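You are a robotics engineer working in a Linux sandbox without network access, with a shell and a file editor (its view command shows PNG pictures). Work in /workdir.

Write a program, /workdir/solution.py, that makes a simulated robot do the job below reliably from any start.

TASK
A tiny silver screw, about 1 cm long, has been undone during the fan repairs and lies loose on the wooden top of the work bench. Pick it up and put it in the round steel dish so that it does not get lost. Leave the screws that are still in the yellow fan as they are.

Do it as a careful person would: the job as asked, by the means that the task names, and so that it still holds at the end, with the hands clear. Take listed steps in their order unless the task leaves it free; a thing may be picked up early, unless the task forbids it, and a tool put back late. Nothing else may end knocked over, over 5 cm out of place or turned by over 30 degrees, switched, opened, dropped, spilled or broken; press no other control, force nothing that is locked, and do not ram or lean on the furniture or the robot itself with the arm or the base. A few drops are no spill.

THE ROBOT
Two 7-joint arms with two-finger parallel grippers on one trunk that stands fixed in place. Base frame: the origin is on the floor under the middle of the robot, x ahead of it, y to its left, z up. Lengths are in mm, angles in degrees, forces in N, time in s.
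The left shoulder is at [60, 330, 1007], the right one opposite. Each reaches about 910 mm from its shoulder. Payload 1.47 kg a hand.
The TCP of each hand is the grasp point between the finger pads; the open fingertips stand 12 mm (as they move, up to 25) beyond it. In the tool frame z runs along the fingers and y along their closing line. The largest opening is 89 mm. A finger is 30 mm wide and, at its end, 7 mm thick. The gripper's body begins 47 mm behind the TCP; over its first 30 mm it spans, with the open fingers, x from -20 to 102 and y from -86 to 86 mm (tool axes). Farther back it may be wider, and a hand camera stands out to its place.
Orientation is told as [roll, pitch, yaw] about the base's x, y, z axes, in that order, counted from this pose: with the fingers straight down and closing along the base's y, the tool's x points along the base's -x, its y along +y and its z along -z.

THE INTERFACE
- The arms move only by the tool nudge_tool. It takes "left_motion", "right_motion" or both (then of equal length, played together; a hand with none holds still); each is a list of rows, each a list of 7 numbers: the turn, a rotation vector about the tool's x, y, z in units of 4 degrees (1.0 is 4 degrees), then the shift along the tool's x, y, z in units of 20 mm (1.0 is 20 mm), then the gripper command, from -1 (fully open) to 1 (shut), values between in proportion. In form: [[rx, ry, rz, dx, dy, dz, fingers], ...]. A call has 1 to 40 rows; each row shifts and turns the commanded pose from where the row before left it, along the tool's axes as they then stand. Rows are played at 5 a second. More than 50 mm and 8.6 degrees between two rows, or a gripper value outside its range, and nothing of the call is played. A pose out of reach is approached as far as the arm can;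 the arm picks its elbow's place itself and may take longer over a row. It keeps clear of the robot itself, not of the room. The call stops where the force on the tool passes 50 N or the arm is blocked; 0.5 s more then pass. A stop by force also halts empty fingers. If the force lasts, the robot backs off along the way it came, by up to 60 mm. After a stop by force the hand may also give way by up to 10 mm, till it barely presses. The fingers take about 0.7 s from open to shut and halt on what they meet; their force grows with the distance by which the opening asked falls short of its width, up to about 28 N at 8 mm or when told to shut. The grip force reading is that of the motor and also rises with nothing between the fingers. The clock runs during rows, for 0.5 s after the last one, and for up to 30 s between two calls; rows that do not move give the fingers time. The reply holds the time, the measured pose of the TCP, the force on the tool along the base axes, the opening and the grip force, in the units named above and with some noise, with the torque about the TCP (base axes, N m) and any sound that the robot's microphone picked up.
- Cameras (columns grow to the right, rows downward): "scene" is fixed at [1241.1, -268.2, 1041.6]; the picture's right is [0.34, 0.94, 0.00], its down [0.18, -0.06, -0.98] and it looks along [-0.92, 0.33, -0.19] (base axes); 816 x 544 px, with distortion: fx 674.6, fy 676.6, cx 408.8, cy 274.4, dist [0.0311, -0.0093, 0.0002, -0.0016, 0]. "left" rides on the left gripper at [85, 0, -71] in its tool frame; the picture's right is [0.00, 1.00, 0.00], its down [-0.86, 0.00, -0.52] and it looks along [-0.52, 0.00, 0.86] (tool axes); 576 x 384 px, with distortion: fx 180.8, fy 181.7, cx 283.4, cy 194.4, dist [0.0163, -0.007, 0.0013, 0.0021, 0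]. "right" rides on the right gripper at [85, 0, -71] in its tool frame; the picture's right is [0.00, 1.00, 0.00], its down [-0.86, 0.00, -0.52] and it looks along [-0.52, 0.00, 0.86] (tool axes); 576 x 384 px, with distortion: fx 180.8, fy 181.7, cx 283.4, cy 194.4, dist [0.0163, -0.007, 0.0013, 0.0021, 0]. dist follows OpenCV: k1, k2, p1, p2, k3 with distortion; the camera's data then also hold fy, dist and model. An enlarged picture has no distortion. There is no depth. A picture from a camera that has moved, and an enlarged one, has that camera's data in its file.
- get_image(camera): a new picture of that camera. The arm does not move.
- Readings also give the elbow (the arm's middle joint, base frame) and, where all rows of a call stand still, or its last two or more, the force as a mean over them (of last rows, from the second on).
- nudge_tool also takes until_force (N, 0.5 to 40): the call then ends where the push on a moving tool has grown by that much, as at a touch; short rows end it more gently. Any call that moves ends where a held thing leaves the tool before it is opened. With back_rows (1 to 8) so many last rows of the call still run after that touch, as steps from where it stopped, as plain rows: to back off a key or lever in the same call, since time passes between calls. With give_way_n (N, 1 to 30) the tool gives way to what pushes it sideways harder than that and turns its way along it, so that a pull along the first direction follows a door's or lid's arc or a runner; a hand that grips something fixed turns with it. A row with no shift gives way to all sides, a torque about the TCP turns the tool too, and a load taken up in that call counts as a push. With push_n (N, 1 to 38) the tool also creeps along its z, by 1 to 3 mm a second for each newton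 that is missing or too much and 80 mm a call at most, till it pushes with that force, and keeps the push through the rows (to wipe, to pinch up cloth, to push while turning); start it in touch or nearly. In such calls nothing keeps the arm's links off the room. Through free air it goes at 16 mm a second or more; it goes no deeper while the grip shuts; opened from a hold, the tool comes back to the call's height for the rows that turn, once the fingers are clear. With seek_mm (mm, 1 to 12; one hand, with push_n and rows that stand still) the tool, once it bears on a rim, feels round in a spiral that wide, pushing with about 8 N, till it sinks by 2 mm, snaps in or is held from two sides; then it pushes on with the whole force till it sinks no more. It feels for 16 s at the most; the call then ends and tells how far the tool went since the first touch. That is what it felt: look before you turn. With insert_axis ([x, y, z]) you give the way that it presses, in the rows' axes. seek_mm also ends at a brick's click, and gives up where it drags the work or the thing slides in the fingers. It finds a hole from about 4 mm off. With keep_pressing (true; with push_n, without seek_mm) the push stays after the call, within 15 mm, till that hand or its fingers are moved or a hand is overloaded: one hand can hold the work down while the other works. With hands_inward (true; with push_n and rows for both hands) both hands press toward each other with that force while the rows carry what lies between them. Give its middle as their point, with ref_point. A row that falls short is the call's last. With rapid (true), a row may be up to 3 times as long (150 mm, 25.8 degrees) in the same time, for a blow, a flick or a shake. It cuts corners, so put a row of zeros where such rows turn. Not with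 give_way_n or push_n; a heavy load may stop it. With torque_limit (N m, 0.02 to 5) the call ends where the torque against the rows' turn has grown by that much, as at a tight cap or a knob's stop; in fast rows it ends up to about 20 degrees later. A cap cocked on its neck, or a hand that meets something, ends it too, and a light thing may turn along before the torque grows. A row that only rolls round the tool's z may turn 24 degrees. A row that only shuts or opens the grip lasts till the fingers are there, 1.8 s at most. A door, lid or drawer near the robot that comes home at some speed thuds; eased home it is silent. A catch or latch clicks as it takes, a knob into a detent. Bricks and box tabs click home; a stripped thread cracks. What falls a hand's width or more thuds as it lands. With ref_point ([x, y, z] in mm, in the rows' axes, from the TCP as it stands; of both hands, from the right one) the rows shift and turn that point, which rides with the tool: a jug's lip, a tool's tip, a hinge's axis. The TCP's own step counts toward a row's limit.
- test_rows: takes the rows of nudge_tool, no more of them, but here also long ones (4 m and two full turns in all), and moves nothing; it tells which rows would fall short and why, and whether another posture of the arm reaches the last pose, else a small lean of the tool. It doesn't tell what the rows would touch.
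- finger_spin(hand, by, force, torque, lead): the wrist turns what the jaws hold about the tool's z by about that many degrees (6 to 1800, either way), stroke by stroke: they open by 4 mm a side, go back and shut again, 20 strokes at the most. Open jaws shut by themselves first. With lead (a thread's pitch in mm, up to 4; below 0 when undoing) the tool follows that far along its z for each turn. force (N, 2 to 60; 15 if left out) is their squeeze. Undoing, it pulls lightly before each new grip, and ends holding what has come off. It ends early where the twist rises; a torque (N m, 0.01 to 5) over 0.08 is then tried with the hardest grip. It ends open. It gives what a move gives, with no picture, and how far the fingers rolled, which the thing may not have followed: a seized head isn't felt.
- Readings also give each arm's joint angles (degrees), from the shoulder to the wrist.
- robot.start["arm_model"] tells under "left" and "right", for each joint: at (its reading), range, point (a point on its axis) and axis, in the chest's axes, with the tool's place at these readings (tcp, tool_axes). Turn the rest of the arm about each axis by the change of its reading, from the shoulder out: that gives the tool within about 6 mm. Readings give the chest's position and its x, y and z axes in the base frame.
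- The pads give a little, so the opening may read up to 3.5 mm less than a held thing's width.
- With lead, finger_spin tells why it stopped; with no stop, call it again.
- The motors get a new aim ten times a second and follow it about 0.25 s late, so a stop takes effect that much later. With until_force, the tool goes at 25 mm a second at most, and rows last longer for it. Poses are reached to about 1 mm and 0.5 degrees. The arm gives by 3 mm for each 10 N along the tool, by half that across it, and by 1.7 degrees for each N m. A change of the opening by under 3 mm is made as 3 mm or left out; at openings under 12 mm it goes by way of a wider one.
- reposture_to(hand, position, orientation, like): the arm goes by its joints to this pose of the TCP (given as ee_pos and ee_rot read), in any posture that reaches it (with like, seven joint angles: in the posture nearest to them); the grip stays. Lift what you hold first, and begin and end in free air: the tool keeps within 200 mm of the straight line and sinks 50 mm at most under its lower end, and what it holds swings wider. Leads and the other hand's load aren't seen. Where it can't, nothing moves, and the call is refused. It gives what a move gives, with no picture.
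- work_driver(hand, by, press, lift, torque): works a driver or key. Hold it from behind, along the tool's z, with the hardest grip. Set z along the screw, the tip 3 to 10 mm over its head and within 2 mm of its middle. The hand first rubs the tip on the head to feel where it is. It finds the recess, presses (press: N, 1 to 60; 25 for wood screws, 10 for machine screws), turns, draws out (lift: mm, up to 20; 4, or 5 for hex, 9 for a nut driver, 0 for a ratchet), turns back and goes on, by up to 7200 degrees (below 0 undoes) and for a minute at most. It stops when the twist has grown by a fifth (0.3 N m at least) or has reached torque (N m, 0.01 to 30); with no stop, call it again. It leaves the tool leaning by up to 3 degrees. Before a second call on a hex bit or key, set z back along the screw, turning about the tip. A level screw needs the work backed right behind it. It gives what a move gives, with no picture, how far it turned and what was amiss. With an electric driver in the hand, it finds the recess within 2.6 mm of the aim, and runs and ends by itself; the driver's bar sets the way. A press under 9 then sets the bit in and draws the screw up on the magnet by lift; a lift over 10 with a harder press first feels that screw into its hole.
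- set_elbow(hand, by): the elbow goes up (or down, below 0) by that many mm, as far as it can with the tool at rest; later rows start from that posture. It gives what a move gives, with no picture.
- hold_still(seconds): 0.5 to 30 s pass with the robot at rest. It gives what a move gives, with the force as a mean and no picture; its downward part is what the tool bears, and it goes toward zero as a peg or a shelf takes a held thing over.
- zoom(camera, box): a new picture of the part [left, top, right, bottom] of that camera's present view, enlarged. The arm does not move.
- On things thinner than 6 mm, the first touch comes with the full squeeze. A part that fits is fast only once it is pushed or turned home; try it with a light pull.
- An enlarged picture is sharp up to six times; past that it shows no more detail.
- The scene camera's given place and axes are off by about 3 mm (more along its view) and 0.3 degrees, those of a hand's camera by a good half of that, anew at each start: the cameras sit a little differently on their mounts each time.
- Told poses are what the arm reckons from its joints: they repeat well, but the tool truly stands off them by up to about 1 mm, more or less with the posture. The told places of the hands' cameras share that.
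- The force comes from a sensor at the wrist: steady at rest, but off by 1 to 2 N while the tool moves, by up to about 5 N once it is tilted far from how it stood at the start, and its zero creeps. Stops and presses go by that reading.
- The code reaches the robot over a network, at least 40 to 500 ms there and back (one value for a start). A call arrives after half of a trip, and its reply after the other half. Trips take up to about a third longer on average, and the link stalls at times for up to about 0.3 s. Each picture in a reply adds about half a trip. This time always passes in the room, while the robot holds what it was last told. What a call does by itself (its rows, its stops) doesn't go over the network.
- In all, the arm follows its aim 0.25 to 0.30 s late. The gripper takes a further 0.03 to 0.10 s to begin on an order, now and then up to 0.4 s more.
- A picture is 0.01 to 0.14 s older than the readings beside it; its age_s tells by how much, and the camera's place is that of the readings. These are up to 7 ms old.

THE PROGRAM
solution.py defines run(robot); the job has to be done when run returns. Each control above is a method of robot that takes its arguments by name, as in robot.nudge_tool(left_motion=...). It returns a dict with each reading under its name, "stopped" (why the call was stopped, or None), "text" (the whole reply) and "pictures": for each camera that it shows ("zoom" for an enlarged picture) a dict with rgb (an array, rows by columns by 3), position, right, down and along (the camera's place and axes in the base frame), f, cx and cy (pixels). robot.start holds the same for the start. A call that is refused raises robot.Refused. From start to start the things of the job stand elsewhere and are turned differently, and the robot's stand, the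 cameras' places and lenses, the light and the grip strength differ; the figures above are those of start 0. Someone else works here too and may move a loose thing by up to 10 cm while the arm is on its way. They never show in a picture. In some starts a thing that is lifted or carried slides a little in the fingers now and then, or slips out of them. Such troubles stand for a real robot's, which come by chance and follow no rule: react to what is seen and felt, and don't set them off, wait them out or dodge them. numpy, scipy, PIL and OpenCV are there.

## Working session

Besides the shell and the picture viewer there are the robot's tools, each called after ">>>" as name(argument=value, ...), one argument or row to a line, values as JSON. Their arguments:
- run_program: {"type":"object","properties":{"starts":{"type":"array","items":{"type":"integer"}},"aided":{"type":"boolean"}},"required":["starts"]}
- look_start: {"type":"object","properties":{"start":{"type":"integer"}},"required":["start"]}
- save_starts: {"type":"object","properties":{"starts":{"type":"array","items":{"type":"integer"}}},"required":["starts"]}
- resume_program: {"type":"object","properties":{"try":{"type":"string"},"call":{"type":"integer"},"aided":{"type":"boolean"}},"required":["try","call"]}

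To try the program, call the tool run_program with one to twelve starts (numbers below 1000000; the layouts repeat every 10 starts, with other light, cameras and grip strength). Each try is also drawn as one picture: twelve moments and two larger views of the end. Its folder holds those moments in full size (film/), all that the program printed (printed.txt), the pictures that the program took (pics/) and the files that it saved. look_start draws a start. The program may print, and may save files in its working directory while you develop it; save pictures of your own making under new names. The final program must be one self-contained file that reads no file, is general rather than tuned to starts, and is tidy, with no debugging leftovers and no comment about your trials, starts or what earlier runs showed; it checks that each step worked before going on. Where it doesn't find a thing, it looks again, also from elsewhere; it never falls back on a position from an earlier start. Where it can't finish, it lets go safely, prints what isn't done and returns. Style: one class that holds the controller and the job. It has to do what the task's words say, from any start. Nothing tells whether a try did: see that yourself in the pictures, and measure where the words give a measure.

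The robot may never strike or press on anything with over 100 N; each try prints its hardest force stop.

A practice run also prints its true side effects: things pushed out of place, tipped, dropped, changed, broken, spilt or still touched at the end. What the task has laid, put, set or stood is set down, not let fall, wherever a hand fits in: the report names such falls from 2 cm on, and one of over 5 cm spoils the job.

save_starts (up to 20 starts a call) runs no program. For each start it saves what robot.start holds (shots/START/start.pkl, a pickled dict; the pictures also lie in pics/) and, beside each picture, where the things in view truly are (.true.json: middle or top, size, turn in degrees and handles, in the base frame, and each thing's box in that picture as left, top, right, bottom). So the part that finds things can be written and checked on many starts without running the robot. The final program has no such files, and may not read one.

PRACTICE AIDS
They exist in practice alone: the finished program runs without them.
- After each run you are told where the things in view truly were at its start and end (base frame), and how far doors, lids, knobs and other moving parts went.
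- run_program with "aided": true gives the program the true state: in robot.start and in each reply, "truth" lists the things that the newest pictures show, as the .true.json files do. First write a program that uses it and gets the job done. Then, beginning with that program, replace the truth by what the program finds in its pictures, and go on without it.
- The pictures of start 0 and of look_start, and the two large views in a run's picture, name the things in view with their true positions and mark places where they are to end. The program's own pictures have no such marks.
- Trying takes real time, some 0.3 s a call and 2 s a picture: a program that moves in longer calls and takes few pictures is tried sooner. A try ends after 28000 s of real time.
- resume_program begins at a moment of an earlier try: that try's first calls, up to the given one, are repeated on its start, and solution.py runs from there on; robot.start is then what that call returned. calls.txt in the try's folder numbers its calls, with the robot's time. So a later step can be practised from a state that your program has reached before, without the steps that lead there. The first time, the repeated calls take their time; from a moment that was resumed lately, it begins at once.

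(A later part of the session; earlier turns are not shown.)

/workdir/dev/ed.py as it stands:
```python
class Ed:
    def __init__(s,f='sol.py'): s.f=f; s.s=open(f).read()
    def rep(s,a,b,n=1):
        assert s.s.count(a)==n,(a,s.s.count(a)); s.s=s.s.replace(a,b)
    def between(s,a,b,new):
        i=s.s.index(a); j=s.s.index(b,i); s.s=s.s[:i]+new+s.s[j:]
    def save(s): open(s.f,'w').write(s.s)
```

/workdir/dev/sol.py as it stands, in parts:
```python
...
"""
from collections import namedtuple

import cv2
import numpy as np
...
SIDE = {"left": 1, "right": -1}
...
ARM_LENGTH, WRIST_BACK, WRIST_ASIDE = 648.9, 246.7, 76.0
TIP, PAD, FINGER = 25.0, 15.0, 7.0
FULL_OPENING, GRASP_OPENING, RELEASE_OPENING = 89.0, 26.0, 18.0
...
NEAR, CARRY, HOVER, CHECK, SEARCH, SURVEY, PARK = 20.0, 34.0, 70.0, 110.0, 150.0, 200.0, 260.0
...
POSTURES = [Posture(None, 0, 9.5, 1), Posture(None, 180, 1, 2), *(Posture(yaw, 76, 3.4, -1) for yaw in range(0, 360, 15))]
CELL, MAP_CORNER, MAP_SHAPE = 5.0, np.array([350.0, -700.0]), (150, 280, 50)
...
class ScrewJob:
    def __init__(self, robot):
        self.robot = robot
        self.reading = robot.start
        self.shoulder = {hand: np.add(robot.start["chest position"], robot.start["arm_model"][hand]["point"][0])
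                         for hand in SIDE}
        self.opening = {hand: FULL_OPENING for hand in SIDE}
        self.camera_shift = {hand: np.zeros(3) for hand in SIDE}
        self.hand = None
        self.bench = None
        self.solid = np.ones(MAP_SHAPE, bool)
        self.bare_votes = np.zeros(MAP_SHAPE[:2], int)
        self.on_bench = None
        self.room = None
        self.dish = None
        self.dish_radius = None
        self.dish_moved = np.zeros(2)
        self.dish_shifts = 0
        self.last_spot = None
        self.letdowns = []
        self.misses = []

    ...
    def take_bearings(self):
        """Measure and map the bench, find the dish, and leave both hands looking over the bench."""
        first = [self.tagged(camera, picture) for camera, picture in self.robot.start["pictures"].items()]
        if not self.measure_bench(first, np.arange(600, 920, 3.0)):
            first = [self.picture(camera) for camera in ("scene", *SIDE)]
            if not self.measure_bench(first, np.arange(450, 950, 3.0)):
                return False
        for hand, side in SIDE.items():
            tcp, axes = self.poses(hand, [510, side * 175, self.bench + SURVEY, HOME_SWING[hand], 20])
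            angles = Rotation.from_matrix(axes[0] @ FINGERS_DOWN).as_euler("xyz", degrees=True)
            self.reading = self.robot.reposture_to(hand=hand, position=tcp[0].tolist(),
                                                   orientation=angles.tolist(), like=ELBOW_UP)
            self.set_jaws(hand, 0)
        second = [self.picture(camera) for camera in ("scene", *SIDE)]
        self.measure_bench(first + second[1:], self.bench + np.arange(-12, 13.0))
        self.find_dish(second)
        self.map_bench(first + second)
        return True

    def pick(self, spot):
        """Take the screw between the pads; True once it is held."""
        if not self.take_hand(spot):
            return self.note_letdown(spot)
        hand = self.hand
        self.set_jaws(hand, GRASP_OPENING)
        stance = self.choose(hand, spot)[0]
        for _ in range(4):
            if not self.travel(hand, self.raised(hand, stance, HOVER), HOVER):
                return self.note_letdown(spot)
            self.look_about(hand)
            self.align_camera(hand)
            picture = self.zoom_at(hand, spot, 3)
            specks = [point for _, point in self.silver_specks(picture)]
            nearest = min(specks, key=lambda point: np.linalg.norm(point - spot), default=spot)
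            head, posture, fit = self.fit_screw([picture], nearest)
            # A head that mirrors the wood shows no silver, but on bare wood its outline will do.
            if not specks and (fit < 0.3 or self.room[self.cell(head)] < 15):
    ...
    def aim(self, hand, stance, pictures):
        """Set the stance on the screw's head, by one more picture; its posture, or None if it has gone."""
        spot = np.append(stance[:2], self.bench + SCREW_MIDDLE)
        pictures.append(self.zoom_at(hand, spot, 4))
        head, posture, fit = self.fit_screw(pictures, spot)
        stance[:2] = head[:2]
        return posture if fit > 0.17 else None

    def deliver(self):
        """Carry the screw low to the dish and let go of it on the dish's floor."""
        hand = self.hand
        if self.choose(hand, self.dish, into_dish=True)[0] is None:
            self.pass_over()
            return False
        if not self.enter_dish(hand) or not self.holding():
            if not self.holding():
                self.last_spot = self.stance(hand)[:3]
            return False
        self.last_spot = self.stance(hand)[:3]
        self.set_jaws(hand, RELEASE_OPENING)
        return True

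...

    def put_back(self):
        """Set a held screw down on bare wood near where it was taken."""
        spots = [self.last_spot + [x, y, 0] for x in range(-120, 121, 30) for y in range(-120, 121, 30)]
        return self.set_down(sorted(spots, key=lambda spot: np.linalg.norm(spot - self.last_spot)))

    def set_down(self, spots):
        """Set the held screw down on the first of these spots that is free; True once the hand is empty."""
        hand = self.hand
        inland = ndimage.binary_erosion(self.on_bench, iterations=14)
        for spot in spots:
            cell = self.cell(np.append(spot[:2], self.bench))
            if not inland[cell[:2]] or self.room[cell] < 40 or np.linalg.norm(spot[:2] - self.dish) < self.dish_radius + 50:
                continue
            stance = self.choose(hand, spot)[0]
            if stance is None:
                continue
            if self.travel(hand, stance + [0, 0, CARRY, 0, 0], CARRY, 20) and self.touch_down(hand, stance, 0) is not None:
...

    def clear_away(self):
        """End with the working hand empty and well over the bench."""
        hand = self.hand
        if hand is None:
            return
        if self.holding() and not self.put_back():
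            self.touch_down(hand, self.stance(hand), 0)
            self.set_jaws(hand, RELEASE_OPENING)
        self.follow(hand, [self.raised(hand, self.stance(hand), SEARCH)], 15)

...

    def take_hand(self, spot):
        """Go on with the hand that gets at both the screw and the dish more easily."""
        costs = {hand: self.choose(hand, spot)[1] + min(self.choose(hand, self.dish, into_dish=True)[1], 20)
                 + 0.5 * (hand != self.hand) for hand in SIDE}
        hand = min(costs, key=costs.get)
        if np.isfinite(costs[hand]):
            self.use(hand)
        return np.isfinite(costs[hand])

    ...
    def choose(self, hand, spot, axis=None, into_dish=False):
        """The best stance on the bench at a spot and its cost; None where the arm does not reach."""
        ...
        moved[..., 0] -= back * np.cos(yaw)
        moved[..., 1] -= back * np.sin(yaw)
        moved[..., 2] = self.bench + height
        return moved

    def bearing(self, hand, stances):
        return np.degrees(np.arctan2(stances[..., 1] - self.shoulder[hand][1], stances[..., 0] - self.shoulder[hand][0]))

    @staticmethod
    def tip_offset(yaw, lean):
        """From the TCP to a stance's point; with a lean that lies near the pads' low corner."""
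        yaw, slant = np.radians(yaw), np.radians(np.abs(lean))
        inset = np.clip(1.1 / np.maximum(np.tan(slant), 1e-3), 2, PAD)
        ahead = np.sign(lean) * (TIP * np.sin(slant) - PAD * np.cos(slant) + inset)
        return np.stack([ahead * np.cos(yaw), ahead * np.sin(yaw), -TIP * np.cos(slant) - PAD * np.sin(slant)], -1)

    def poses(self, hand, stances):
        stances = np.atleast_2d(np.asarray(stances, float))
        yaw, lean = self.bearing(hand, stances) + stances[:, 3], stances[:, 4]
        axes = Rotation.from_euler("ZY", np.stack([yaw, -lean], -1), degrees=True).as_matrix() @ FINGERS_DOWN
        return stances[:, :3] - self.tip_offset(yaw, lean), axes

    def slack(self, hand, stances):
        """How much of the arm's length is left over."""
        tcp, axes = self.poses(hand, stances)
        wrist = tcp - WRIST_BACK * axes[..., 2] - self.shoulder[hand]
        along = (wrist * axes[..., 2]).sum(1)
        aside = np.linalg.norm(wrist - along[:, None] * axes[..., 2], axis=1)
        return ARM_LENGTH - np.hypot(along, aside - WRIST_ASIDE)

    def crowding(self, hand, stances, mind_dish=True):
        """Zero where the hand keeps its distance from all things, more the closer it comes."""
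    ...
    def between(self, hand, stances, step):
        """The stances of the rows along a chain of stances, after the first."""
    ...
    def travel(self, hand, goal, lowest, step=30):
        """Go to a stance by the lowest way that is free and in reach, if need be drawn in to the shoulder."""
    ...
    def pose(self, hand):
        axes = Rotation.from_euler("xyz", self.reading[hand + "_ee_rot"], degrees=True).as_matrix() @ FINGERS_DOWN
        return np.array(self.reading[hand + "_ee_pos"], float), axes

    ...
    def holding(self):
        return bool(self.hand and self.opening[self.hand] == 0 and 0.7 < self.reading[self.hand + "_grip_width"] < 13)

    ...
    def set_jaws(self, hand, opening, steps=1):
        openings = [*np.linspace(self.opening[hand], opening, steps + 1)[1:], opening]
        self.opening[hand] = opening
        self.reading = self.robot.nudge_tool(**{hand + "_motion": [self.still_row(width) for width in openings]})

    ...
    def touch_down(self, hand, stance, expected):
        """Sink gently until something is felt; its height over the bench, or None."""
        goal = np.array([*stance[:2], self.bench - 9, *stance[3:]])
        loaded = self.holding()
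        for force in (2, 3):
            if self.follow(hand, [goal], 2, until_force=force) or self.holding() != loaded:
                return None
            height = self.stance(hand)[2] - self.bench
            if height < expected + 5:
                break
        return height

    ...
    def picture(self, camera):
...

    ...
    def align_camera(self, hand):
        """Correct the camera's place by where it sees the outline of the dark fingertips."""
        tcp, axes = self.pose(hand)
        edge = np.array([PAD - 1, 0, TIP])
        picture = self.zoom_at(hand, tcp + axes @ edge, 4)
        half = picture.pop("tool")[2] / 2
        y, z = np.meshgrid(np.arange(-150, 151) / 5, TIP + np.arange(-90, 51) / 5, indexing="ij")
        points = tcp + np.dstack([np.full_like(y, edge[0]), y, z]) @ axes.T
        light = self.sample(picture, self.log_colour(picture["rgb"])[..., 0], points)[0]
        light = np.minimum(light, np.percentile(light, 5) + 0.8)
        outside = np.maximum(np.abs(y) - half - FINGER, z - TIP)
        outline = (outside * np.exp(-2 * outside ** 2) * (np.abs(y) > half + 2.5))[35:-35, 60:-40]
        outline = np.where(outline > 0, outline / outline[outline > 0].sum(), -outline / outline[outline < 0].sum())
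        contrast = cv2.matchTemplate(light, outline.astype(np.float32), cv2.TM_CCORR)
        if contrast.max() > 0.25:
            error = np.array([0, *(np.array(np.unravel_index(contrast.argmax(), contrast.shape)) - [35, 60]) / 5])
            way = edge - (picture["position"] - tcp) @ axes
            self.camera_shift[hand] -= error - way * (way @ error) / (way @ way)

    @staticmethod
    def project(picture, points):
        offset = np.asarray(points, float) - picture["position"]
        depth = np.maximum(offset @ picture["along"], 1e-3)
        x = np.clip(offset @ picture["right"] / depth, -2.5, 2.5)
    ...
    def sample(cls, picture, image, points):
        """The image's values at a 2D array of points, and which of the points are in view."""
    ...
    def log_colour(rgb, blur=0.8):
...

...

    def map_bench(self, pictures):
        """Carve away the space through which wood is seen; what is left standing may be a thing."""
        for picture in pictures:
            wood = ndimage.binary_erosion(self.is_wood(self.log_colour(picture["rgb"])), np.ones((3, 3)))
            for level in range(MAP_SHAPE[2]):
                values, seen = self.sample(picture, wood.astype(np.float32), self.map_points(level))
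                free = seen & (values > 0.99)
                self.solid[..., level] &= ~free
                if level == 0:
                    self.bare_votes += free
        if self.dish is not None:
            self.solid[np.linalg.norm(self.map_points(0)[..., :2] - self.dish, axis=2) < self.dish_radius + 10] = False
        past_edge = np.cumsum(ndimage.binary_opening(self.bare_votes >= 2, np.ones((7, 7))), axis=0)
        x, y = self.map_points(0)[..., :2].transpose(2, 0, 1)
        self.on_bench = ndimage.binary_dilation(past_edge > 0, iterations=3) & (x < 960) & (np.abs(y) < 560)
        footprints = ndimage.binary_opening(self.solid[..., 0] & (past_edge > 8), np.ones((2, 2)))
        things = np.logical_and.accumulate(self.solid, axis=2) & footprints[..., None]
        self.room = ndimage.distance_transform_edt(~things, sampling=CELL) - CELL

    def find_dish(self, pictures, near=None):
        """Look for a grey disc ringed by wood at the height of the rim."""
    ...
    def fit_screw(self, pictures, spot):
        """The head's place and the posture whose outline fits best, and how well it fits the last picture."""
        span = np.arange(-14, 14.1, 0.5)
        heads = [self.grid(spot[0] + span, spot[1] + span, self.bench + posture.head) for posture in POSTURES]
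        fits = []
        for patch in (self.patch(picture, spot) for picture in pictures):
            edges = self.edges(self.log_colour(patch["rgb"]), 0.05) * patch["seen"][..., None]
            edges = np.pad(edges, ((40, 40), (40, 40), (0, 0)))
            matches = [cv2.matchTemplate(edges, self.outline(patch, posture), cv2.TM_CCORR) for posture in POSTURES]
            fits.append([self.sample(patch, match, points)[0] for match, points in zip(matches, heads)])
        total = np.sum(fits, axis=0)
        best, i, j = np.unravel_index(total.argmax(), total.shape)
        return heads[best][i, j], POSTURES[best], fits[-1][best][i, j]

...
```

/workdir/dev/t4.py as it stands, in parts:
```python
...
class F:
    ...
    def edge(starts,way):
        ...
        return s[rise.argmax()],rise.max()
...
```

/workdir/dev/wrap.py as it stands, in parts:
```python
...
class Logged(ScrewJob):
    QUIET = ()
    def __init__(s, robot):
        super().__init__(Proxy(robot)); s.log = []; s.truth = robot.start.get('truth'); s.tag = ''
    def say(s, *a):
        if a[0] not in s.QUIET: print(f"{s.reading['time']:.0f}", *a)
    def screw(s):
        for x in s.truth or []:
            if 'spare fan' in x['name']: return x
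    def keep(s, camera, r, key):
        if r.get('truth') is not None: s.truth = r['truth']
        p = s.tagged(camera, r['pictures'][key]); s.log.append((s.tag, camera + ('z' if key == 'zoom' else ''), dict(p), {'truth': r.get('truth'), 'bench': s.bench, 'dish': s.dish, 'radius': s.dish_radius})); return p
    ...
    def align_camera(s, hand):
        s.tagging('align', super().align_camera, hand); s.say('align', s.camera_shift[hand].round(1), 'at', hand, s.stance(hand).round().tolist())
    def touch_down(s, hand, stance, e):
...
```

```bash
cd /workdir/dev && python3 - <<'E'
from ed import Ed
e=Ed()
e.rep("TIP, PAD, FINGER = 25.0, 15.0, 7.0","TIP, PAD, FINGER = 25.0, 15.0, 7.4")
e.rep('''        self.hand = None
        self.bench = None
        self.solid = np.ones(MAP_SHAPE, bool)
        self.bare_votes = np.zeros(MAP_SHAPE[:2], int)
''','''        self.camera_contrast = {hand: 0.25 for hand in SIDE}
        self.hand = None
        self.bench = None
        self.bench_felt = False
        self.overviews = []
        self.solid = None
        self.bare_votes = None
''')
e.rep('''        self.find_dish(second)
        self.map_bench(first + second)
        return True
''','''        self.find_dish(second)
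        self.overviews = first + second
        self.map_afresh()
        return True

    def feel_bench(self, screw):
        """Learn the bench's exact height by a light touch on bare wood, clear of the screw."""
        spots = [spot for spot in self.spots_round(screw) if np.linalg.norm((spot - screw)[:2]) > 80]
        for stance in islice(self.bare_stances(spots), 3):
            if self.travel(self.hand, stance + [0, 0, CARRY, 0, 0], HOVER):
                height = self.touch_down(self.hand, stance, 0)
                if height is not None and height < 20:
                    self.bench, self.bench_felt = self.bench + height, True
                    self.map_afresh()
                    return
''')
e.rep("from collections import namedtuple\n","from collections import namedtuple\nfrom itertools import islice\n")
e.rep('''        self.set_jaws(hand, GRASP_OPENING)
        stance = self.choose(hand, spot)[0]
''','''        self.set_jaws(hand, GRASP_OPENING)
        stance = self.choose(hand, spot)[0]
        if not self.bench_felt:
            self.feel_bench(spot)
''')
e.between('''        head, posture, fit = self.fit_screw(pictures, spot)
        stance[:2]''','''    def deliver(self):''','''        head, posture, fit = self.fit_screw(pictures, spot)
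        # A long step sideways would bring a finger against the screw.
        if fit < 0.17 or abs((head - spot) @ self.pose(hand)[1][:, 1]) > 5:
            return None
        stance[:2] = head[:2]
        return posture

''')
e.between("    def put_back(self):","    def clear_away(self):",'''    def put_back(self):
        """Set a held screw down on bare wood near where it was taken."""
        return self.set_down(self.spots_round(self.last_spot))

    def set_down(self, spots):
        """Set the held screw down on the first of these spots that is free; True once the hand is empty."""
        hand = self.hand
        for stance in islice(self.bare_stances(spots), 4):
            if self.travel(hand, stance + [0, 0, CARRY, 0, 0], CARRY, 20) and self.touch_down(hand, stance, 0) is not None:
                self.set_jaws(hand, RELEASE_OPENING)
            if not self.holding():
                self.last_spot = self.stance(hand)[:3]
                return True
        return False

''')
e.rep('''    def take_hand(self, spot):''','''    @staticmethod
    def spots_round(middle):
        spots = [middle + [x, y, 0] for x in range(-180, 181, 30) for y in range(-180, 181, 30)]
        return sorted(spots, key=lambda spot: np.linalg.norm(spot - middle))

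    def bare_stances(self, spots):
        """The working hand's stances on those spots that are bare wood, well away from edges and things."""
        inland = ndimage.binary_erosion(self.on_bench, iterations=14)
        for spot in spots:
            cell = self.cell(np.append(spot[:2], self.bench))
            if inland[cell[:2]] and self.room[cell] > 40 and np.linalg.norm(spot[:2] - self.dish) > self.dish_radius + 50:
                stance = self.choose(self.hand, spot)[0]
                if stance is not None:
                    yield stance

    def take_hand(self, spot):''')
e.rep("goal = np.array([*stance[:2], self.bench - 9, *stance[3:]])","goal = np.array([*stance[:2], self.bench - (9 if self.bench_felt else 20), *stance[3:]])")
e.between("        half = picture.pop(\"tool\")[2] / 2","    @staticmethod\n    def project(",'''        half = picture.pop("tool")[2] / 2
        way = edge - (picture["position"] - tcp) @ axes
        way /= np.linalg.norm(way)
        y, z = np.meshgrid(np.arange(-150, 151) / 5, TIP + np.arange(-90, 51) / 5, indexing="ij")
        points = np.dstack([np.full_like(y, edge[0]), y, z])
        outside = np.maximum(np.abs(y) - half - FINGER, z - TIP)
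        outline = (outside * np.exp(-2 * outside ** 2) * (np.abs(y) > half + 2.5))[35:-35, 60:-40]
        outline = np.where(outline > 0, outline / outline[outline > 0].sum(), -outline / outline[outline < 0].sum())
        red, shift = self.log_colour(picture["rgb"])[..., 0], self.camera_shift[hand]
        for nearer in np.arange(-12, 13.0):
            light = self.sample(picture, red, tcp + (points - nearer * way) @ axes.T)[0]
            light = np.minimum(light, np.percentile(light, 5) + 0.8)
            contrast = cv2.matchTemplate(light, outline.astype(np.float32), cv2.TM_CCORR)
            if contrast.max() > self.camera_contrast[hand]:
                error = np.array([0, *(np.array(np.unravel_index(contrast.argmax(), contrast.shape)) - [35, 60]) / 5])
                self.camera_shift[hand], self.camera_contrast[hand] = shift + nearer * way - error, contrast.max()

''')
e.rep('''        """Correct the camera's place by where it sees the outline of the dark fingertips."""''','''        """Correct the camera's place by the clearest view so far of the dark fingertips' outline."""''')
e.rep('''    def map_bench(self, pictures):''','''    def map_afresh(self):
        self.solid, self.bare_votes = np.ones(MAP_SHAPE, bool), np.zeros(MAP_SHAPE[:2], int)
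        self.map_bench(self.overviews)

    def map_bench(self, pictures):''')
e.rep('''        return heads[best][i, j], POSTURES[best], fits[-1][best][i, j]''','''        nearby = np.max(fits[-1], axis=0)[max(i - 6, 0):i + 7, max(j - 6, 0):j + 7]
        return heads[best][i, j], POSTURES[best], nearby.max()''')
e.rep("and how well it fits the last picture.","and how well the last picture bears them out.")
e.save()
e=Ed('wrap.py')
e.rep("        if r.get('truth') is not None: s.truth","        if len(s.log) == 8: print(sorted(r))\n        if r.get('truth') is not None: s.truth")
e.rep("s.camera_shift[hand].round(1), 'at'","s.camera_shift[hand].round(1), round(float(s.camera_contrast[hand]), 2), 'at'")
e.rep("    QUIET = ()","    QUIET = ('scan', 'fit')")
e.save()
E
cat sol.py wrap.py > ../solution.py && python3 -m py_compile ../solution.py
```

```text
(no output)
```

>>> run_program(
  starts=[58,50,51,52,53,56,57,68],
  aided=true,
)

```text
start 58: the program ran to its end; ended at 74 s after 78 calls; force stops 0; side effects: none; picture: runs/012_start58/film.png
truly, at the start (base frame, mm): spare fan screw 1 middle [502.0, -177.0, 765.0], turned -37.0 degrees; screw dish middle [656.0, -36.0, 772.0], turned 0.0 degrees
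truly, at the end (base frame, mm): spare fan screw 1 middle [655.0, -35.0, 772.0], turned -112.0 degrees; screw dish middle [656.0, -36.0, 772.0], turned 0.0 degrees; desk fan screw 1 middle [876.0, -17.0, 792.0], turned -4.0 degrees; desk fan screw 4 middle [867.0, -169.0, 792.0], turned -4.0 degrees; desk fan switch middle [942.0, -84.0, 905.0], slid to 0.0 (shut 0.0, open 12.0); tester screwdriver middle [898.0, 97.0, 768.0], turned -14.0 degrees; desk fan motor cage middle [947.0, -107.0, 843.0], turned -4.0 degrees; desk fan impeller middle [948.0, -98.0, 797.0], turned to -0.0 degrees (shut 0.0, open 360.0); desk fan middle [948.0, -98.0, 776.0], turned -4.0 degrees; tool drawer middle [736.0, 211.0, 644.0], slid to 0.0 (shut 0.0, open 320.0); paint brush middle [907.0, 205.0, 768.0], turned 1.0 degrees; desk fan screw 2 middle [1028.0, -27.0, 792.0], turned -4.0 degrees; desk fan cord middle [910.0, -374.0, 784.0]
truly, parts that move: tool drawer slides from 0 (shut) to 320 (open) mm: 0 at the start, 0 to 0 on the way, 0 at the end; spares drawer slides from 0 (shut) to 320 (open) mm: 0 at the start, 0 to 0 on the way, 0 at the end; desk fan switch slides from 0 (shut) to 12 (open) mm: 0 at the start, 0 to 0 on the way, 0 at the end; desk fan impeller turns from 0 (shut) to 360 (open) degrees: -0 at the start, -0 to -0 on the way, -0 at the end
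8 bench 751.0 dish [664. -44.] 52
['2.41 times; it has an f, cx and cy of its own', 'pictures', 'stopped', 'text', 'truth']
29 touch 9.0 right [567.0, -238.0, 760.0, 325.0, -0.0]
32 align [ 1.2  0.  -1.8] 0.61 at right [507.0, -178.0, 830.0, 325.0, -0.0]
34 align [ 1.2 -0.2 -1.4] 0.61 at right [501.0, -177.0, 830.0, 325.0, -0.0]
38 grasp False 26.0
47 align [ 1.2 -0.2 -1. ] 0.68 at right [564.0, -193.0, 830.0, 255.0, -0.0]
54 touch -0.3 right [565.0, -194.0, 760.0, 255.0, -0.0]
60 grasp True 2.0
67 touch 9.1 right [656.0, -34.0, 769.0, 255.0, 0.0]
72 in dish True [654. -36.]
The screw is in the dish.

start 50: the program ran to its end; ended at 239 s after 188 calls; force stops 0; side effects: none; picture: runs/012_start50/film.png
truly, at the start (base frame, mm): spare fan screw 1 middle [776.0, -65.0, 765.0], turned 127.0 degrees; screw dish middle [668.0, 88.0, 772.0], turned 23.0 degrees
truly, at the end (base frame, mm): spare fan screw 1 middle [671.0, 126.0, 769.0], turned -132.0 degrees; screw dish middle [678.0, 132.0, 772.0], turned 28.0 degrees; desk fan screw 1 middle [900.0, 150.0, 792.0], turned 7.0 degrees; desk fan switch middle [976.0, 97.0, 905.0], slid to 0.0 (shut 0.0, open 12.0); desk fan screw 4 middle [917.0, -1.0, 792.0], turned 7.0 degrees; desk fan motor cage middle [985.0, 74.0, 843.0], turned 7.0 degrees; desk fan impeller middle [984.0, 84.0, 797.0], turned to -0.0 degrees (shut 0.0, open 360.0); desk fan middle [984.0, 84.0, 776.0], turned 7.0 degrees
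truly, parts that move: tool drawer slides from 0 (shut) to 320 (open) mm: 0 at the start, 0 to 0 on the way, 0 at the end; spares drawer slides from 0 (shut) to 320 (open) mm: 0 at the start, 0 to 0 on the way, 0 at the end; desk fan impeller turns from 0 (shut) to 360 (open) degrees: -0 at the start, -0 to -0 on the way, -0 at the end; desk fan switch slides from 0 (shut) to 12 (open) mm: 0 at the start, 0 to 0 on the way, 0 at the end
9 bench 757.0 dish [670.  88.] 50
['pictures', 'stopped', 'taken', 'text', 'truth']
39 touch 3.5 right [725.0, -135.0, 760.0, 325.0, -0.0]
43 align [-1.8 -1.   2.6] 0.67 at right [759.0, -67.0, 830.0, 325.0, 20.0]
47 align [-2.3 -1.4  3. ] 0.68 at right [752.0, -59.0, 830.0, 325.0, 20.0]
56 touch 0.4 right [774.0, -65.0, 761.0, 325.0, 20.0]
62 grasp True 6.6
65 CALL 51 nudge_tool in follow/follow/travel force 1 stopped in row 10 (right hand): the held thing left the tool; the commanded pose is now the measured one
65 FOLLOW FAILED right [670.0, 88.0, 795.0, 325.0, 10.0] [692.0, 55.0, 795.0, 325.0, 12.0] stopped in row 10 (right hand): the held thing left the tool; the commanded pose is now th [31.3, 60.0, 3.9, 52.1, -12.6, 58.7, -138.0]
103 align [-2.3 -1.8  2.8] 0.71 at right [681.0, -36.0, 831.0, 245.0, -45.0]
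116 touch 6.0 right [668.0, 88.0, 767.0, 215.0, -10.0]
123 SHIFT True (25,) [668.  88.] [668. 110.] [ 0. 22.]
146 align [-0.6  2.8  0.2] 0.63 at left [672.0, 36.0, 830.0, 105.0, 0.0]
156 touch -0.3 left [673.0, 35.0, 761.0, 105.0, 0.0]
162 grasp True 2.1
164 CALL 126 nudge_tool in follow/follow/travel force 0 stopped in row 7 (left hand): the held thing left the tool; the commanded pose is now the measured one
164 FOLLOW FAILED left [668.0, 108.0, 795.0, 105.0, 0.0] [668.0, 108.0, 793.0, 105.0, 0.0] stopped in row 7 (left hand): the held thing left the tool; the commanded pose is now the  [25.1, 43.7, -7.0, 78.9, 5.7, 57.6, -78.1]
201 align [-0.6  2.4  0.6] 0.64 at left [630.0, -2.0, 830.0, 265.0, -45.0]
201 SHIFT False (25,) [668. 108.] [668. 108.] [ 0. 22.]
212 touch -0.3 left [664.0, 54.0, 760.0, 265.0, -45.0]
220 grasp True 2.4
230 touch 10.5 left [678.0, 132.0, 771.0, 265.0, 0.0]
236 in dish True [678. 134.]
The screw is in the dish.

start 51: the program ran to its end; ended at 87 s after 83 calls; force stops 0; side effects: none; picture: runs/012_start51/film.png
truly, at the start (base frame, mm): spare fan screw 1 middle [828.0, -109.0, 765.0], turned -3.0 degrees; screw dish middle [659.0, 184.0, 772.0], turned 118.0 degrees
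truly, at the end (base frame, mm): spare fan screw 1 middle [658.0, 178.0, 769.0], turned -5.0 degrees; screw dish middle [659.0, 184.0, 772.0], turned 118.0 degrees; desk fan screw 1 middle [917.0, 102.0, 792.0], turned 6.0 degrees; tester screwdriver middle [920.0, 218.0, 768.0], turned -4.0 degrees; tool drawer middle [741.0, 305.0, 644.0], slid to 0.0 (shut 0.0, open 320.0); desk fan switch middle [992.0, 47.0, 905.0], slid to 0.0 (shut 0.0, open 12.0); desk fan screw 4 middle [931.0, -49.0, 792.0], turned 6.0 degrees; paint brush middle [911.0, 327.0, 768.0], turned 11.0 degrees; desk fan motor cage middle [1001.0, 25.0, 843.0], turned 6.0 degrees; desk fan impeller middle [1000.0, 34.0, 797.0], turned to -0.0 degrees (shut 0.0, open 360.0); desk fan middle [1000.0, 34.0, 776.0], turned 6.0 degrees
truly, parts that move: tool drawer slides from 0 (shut) to 320 (open) mm: 0 at the start, 0 to 0 on the way, 0 at the end; spares drawer slides from 0 (shut) to 320 (open) mm: 0 at the start, 0 to 0 on the way, 0 at the end; desk fan impeller turns from 0 (shut) to 360 (open) degrees: -0 at the start, -0 to -0 on the way, -0 at the end; desk fan switch slides from 0 (shut) to 12 (open) mm: 0 at the start, 0 to 0 on the way, 0 at the end
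8 bench 765.0 dish [652. 178.] 48
['pictures', 'stopped', 'taken', 'text', 'truth']
28 touch -5.4 right [767.0, -174.0, 760.0, 325.0, 5.0]
36 align [-1.2 -1.2  2.8] 0.68 at right [803.0, -135.0, 830.0, 205.0, -25.0]
39 align [-1.2 -0.4  3. ] 0.7 at right [800.0, -127.0, 829.0, 195.0, -25.0]
42 grasp False 26.0
49 align [-1.2 -0.4  3. ] 0.7 at right [785.0, -60.0, 829.0, 165.0, -35.0]
53 align [-1.2 -0.4  3. ] 0.7 at right [802.0, -101.0, 830.0, 215.0, -40.0]
61 touch -0.3 right [833.0, -55.0, 759.0, 215.0, -40.0]
71 grasp True 7.3
80 touch 7.1 right [660.0, 182.0, 766.0, 205.0, -25.0]
85 in dish True [660. 184.]
The screw is in the dish.

start 52: the program ran to its end; ended at 78 s after 76 calls; force stops 0; side effects: none; picture: runs/012_start52/film.png
truly, at the start (base frame, mm): spare fan screw 1 middle [588.0, 38.0, 765.0], turned -101.0 degrees; screw dish middle [693.0, -88.0, 772.0], turned 139.0 degrees
truly, at the end (base frame, mm): spare fan screw 1 middle [689.0, -87.0, 772.0], turned 141.0 degrees; screw dish middle [693.0, -88.0, 772.0], turned 139.0 degrees; desk fan screw 1 middle [887.0, -11.0, 792.0], turned 0.0 degrees; desk fan switch middle [957.0, -72.0, 905.0], slid to 0.0 (shut 0.0, open 12.0); desk fan motor cage middle [963.0, -96.0, 843.0], turned 0.0 degrees; desk fan impeller middle [963.0, -86.0, 797.0], turned to -0.0 degrees (shut 0.0, open 360.0); tester screwdriver middle [901.0, 105.0, 768.0], turned -10.0 degrees; desk fan middle [963.0, -86.0, 776.0], turned 0.0 degrees; paint brush middle [902.0, 213.0, 768.0], turned 5.0 degrees; desk fan cord middle [944.0, -365.0, 784.0]; tool drawer middle [732.0, 208.0, 644.0], slid to 0.0 (shut 0.0, open 320.0); desk fan plug middle [953.0, -368.0, 767.0], turned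 100.0 degrees
truly, parts that move: tool drawer slides from 0 (shut) to 320 (open) mm: 0 at the start, 0 to 0 on the way, 0 at the end; desk fan switch slides from 0 (shut) to 12 (open) mm: 0 at the start, 0 to 0 on the way, 0 at the end; desk fan impeller turns from 0 (shut) to 360 (open) degrees: -0 at the start, -0 to -0 on the way, -0 at the end
8 bench 760.0 dish [690. -88.] 48
['2.64 times; it has an f, cx and cy of its own', 'pictures', 'stopped', 'text', 'truth']
31 touch 0.4 right [648.0, 99.0, 760.0, 335.0, 5.0]
35 align [ 0.  0. -1.] 0.64 at right [589.0, 38.0, 830.0, 325.0, -0.0]
38 grasp False 26.1
49 align [ 0.6  0.2 -1.4] 0.68 at right [569.0, 126.0, 830.0, 255.0, 0.0]
57 touch -0.0 right [571.0, 126.0, 760.0, 255.0, 0.0]
62 grasp True 6.6
70 touch 6.9 right [690.0, -86.0, 767.0, 255.0, 0.0]
75 in dish True [692. -84.]
The screw is in the dish.

start 53: the program ran to its end; ended at 177 s after 131 calls; force stops 0; side effects: none; picture: runs/012_start53/film.png
truly, at the start (base frame, mm): spare fan screw 1 middle [663.0, 7.0, 765.0], turned 77.0 degrees; screw dish middle [680.0, 280.0, 772.0], turned 173.0 degrees
truly, at the end (base frame, mm): 
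truly, parts that move: tool drawer slides from 0 (shut) to 320 (open) mm: 0 at the start, 0 to 0 on the way, 0 at the end; desk fan impeller turns from 0 (shut) to 360 (open) degrees: -0 at the start, -0 to -0 on the way, -0 at the end; desk fan switch slides from 0 (shut) to 12 (open) mm: 0 at the start, 0 to 0 on the way, 0 at the end; spares drawer slides from 0 (shut) to 320 (open) mm: 0 at the start, 0 to 0 on the way, 0 at the end
13 bench 760.0 dish [680. 280.] 48
['pictures', 'stopped', 'taken', 'text', 'truth']
47 touch -0.0 left [605.0, -52.0, 760.0, 35.0, -0.0]
51 align [ 2.4  1.2 -2. ] 0.69 at left [667.0, 8.0, 829.0, 35.0, -0.0]
56 grasp False 25.9
73 align [ 1.8  1.2 -2.2] 0.7 at left [712.0, 3.0, 830.0, 145.0, -10.0]
77 align [ 2.4  1.  -2.4] 0.7 at left [712.0, 1.0, 829.0, 155.0, -10.0]
87 touch 0.1 left [718.0, -7.0, 760.0, 155.0, -10.0]
93 grasp True 1.9
95 CALL 70 nudge_tool in follow/follow/travel force 1 stopped in row 4 (left hand): the held thing left the tool; the commanded pose is now the measured one
95 FOLLOW FAILED left [680.0, 272.0, 794.0, 155.0, 0.0] [709.0, 31.0, 794.0, 155.0, -9.0] stopped in row 4 (left hand): the held thing left the tool; the commanded pose is now the  [29.3, 54.5, -9.8, 62.0, 14.2, 56.7, -32.7]
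109 align [ 2.4  1.  -2.4] 0.7 at left [710.0, 5.0, 830.0, 155.0, -10.0]
119 touch -0.1 left [717.0, -4.0, 760.0, 155.0, -10.0]
126 grasp True 1.9
128 CALL 96 nudge_tool in follow/follow/travel force 1 stopped in row 4 (left hand): the held thing left the tool; the commanded pose is now the measured one
128 FOLLOW FAILED left [682.0, 278.0, 794.0, 155.0, 0.0] [709.0, 30.0, 794.0, 155.0, -9.0] stopped in row 4 (left hand): the held thing left the tool; the commanded pose is now the  [28.2, 54.2, -7.5, 62.3, 12.1, 56.2, -32.0]
142 align [ 1.8  0.8 -1.6] 0.7 at left [708.0, 7.0, 829.0, 155.0, -10.0]
152 touch -0.0 left [716.0, -2.0, 760.0, 155.0, -10.0]
159 grasp True 1.9
168 touch 10.9 left [682.0, 279.0, 771.0, 155.0, -0.0]
174 in dish True [682. 280.]
The screw is in the dish.

start 56: the program ran to its end; ended at 57 s after 56 calls; force stops 0; side effects: none; picture: runs/012_start56/film.png
truly, at the start (base frame, mm): spare fan screw 1 middle [528.0, 32.0, 765.0], turned -147.0 degrees; screw dish middle [643.0, 237.0, 772.0], turned 170.0 degrees
truly, at the end (base frame, mm): spare fan screw 1 middle [640.0, 235.0, 773.0], turned -124.0 degrees; screw dish middle [643.0, 237.0, 772.0], turned 170.0 degrees; tester screwdriver middle [893.0, 221.0, 768.0], turned -4.0 degrees; paint brush middle [883.0, 329.0, 768.0], turned 11.0 degrees; desk fan switch middle [968.0, 51.0, 905.0], slid to 0.0 (shut 0.0, open 12.0); dust cloth middle [857.0, 504.0, 761.0], its own corners [[738.0, 587.0, 761.0], [771.0, 393.0, 761.0], [967.0, 426.0, 761.0], [934.0, 619.0, 761.0]], 100% lying open; desk fan motor cage middle [976.0, 28.0, 843.0], turned 6.0 degrees; desk fan impeller middle [975.0, 37.0, 797.0], turned to -0.0 degrees (shut 0.0, open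 360.0); desk fan screw 4 middle [908.0, -47.0, 792.0], turned 6.0 degrees; desk fan middle [975.0, 37.0, 776.0], turned 6.0 degrees
truly, parts that move: tool drawer slides from 0 (shut) to 320 (open) mm: 0 at the start, 0 to 0 on the way, 0 at the end; spares drawer slides from 0 (shut) to 320 (open) mm: 0 at the start, 0 to 0 on the way, 0 at the end; desk fan impeller turns from 0 (shut) to 360 (open) degrees: -0 at the start, -0 to -0 on the way, -0 at the end; desk fan switch slides from 0 (shut) to 12 (open) mm: 0 at the start, 0 to 0 on the way, 0 at the end
8 bench 758.0 dish [644. 240.] 50
['pictures', 'stopped', 'taken', 'text', 'truth']
27 touch 2.1 left [592.0, -22.0, 760.0, 35.0, 0.0]
30 align [-1.2  1.2 -0.4] 0.55 at left [530.0, 40.0, 830.0, 35.0, 0.0]
37 touch -0.1 left [528.0, 31.0, 760.0, 35.0, 0.0]
42 grasp True 6.8
50 touch 7.2 left [640.0, 234.0, 767.0, 35.0, -0.0]
55 in dish True [642. 236.]
The screw is in the dish.

start 57: the program ran to its end; ended at 109 s after 106 calls; force stops 0; side effects: none; picture: runs/012_start57/film.png
truly, at the start (base frame, mm): spare fan screw 1 middle [621.0, 71.0, 765.0], turned 72.0 degrees; screw dish middle [663.0, 258.0, 772.0], turned -69.0 degrees
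truly, at the end (base frame, mm): spare fan screw 1 middle [664.0, 257.0, 772.0], turned -81.0 degrees; screw dish middle [663.0, 258.0, 772.0], turned -69.0 degrees; paint brush middle [939.0, 222.0, 768.0], turned 6.0 degrees; dust cloth middle [929.0, 399.0, 761.0], its own corners [[817.0, 491.0, 761.0], [834.0, 295.0, 761.0], [1031.0, 311.0, 761.0], [1015.0, 506.0, 761.0]], 100% lying open
truly, parts that move: tool drawer slides from 0 (shut) to 320 (open) mm: 0 at the start, 0 to 0 on the way, 0 at the end; desk fan impeller turns from 0 (shut) to 360 (open) degrees: -0 at the start, -0 to -0 on the way, -0 at the end; desk fan switch slides from 0 (shut) to 12 (open) mm: 0 at the start, 0 to 0 on the way, 0 at the end; spares drawer slides from 0 (shut) to 320 (open) mm: 0 at the start, 0 to 0 on the way, 0 at the end
13 bench 758.0 dish [664. 258.] 48
['2.64 times; it has an f, cx and cy of its own', 'pictures', 'stopped', 'text', 'truth']
32 touch 2.0 left [686.0, 14.0, 760.0, 35.0, -0.0]
36 align [-1.8  0.8  0.2] 0.66 at left [627.0, 74.0, 830.0, 35.0, -0.0]
43 touch 0.1 left [621.0, 70.0, 760.0, 35.0, -0.0]
51 grasp False 26.0
60 align [-1.8  1.8 -0.2] 0.69 at left [661.0, 112.0, 830.0, 105.0, 0.0]
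68 touch -0.0 left [660.0, 113.0, 760.0, 105.0, 0.0]
73 grasp True 2.1
75 CALL 71 nudge_tool in follow/follow/travel force 0 stopped in row 7 (left hand): the held thing left the tool; the commanded pose is now the measured one
75 FOLLOW FAILED left [666.0, 256.0, 794.0, 105.0, 0.0] [662.0, 185.0, 793.0, 105.0, -0.0] stopped in row 7 (left hand): the held thing left the tool; the commanded pose is now the  [18.1, 38.0, -5.7, 88.6, 4.3, 53.4, -77.6]
83 align [-1.8  1.8  0.8] 0.7 at left [661.0, 142.0, 830.0, 105.0, 0.0]
90 touch -0.2 left [661.0, 142.0, 760.0, 105.0, 0.0]
96 grasp True 2.1
102 touch 9.2 left [664.0, 256.0, 769.0, 105.0, -0.0]
107 in dish True [664. 256.]
The screw is in the dish.

start 68: the program ran to its end; ended at 62 s after 56 calls; force stops 0; side effects: none; picture: runs/012_start68/film.png
truly, at the start (base frame, mm): spare fan screw 1 middle [502.0, -177.0, 765.0], turned -37.0 degrees; screw dish middle [656.0, -36.0, 772.0], turned 0.0 degrees
truly, at the end (base frame, mm): spare fan screw 1 middle [656.0, -35.0, 773.0], turned -20.0 degrees; screw dish middle [656.0, -37.0, 772.0], turned 0.0 degrees; tester screwdriver middle [898.0, 97.0, 768.0], turned -14.0 degrees; desk fan motor cage middle [947.0, -107.0, 843.0], turned -4.0 degrees; desk fan impeller middle [948.0, -98.0, 797.0], turned to -0.0 degrees (shut 0.0, open 360.0); desk fan middle [948.0, -98.0, 776.0], turned -4.0 degrees; paint brush middle [907.0, 205.0, 768.0], turned 1.0 degrees
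truly, parts that move: tool drawer slides from 0 (shut) to 320 (open) mm: 0 at the start, 0 to 0 on the way, 0 at the end; spares drawer slides from 0 (shut) to 320 (open) mm: 0 at the start, 0 to 0 on the way, 0 at the end; desk fan switch slides from 0 (shut) to 12 (open) mm: 0 at the start, 0 to 0 on the way, 0 at the end; desk fan impeller turns from 0 (shut) to 360 (open) degrees: -0 at the start, -0 to -0 on the way, -0 at the end
8 bench 758.0 dish [658. -38.] 48
['pictures', 'stopped', 'taken', 'text', 'truth']
31 touch 3.1 left [566.0, -236.0, 761.0, 25.0, 15.0]
34 align [-2.4  1.2  3.8] 0.64 at left [506.0, -177.0, 831.0, 35.0, -0.0]
42 touch 0.0 left [502.0, -178.0, 761.0, 35.0, -0.0]
47 grasp True 6.8
55 touch 7.8 left [656.0, -37.0, 769.0, 35.0, -0.0]
60 in dish True [654. -36.]
The screw is in the dish.
```

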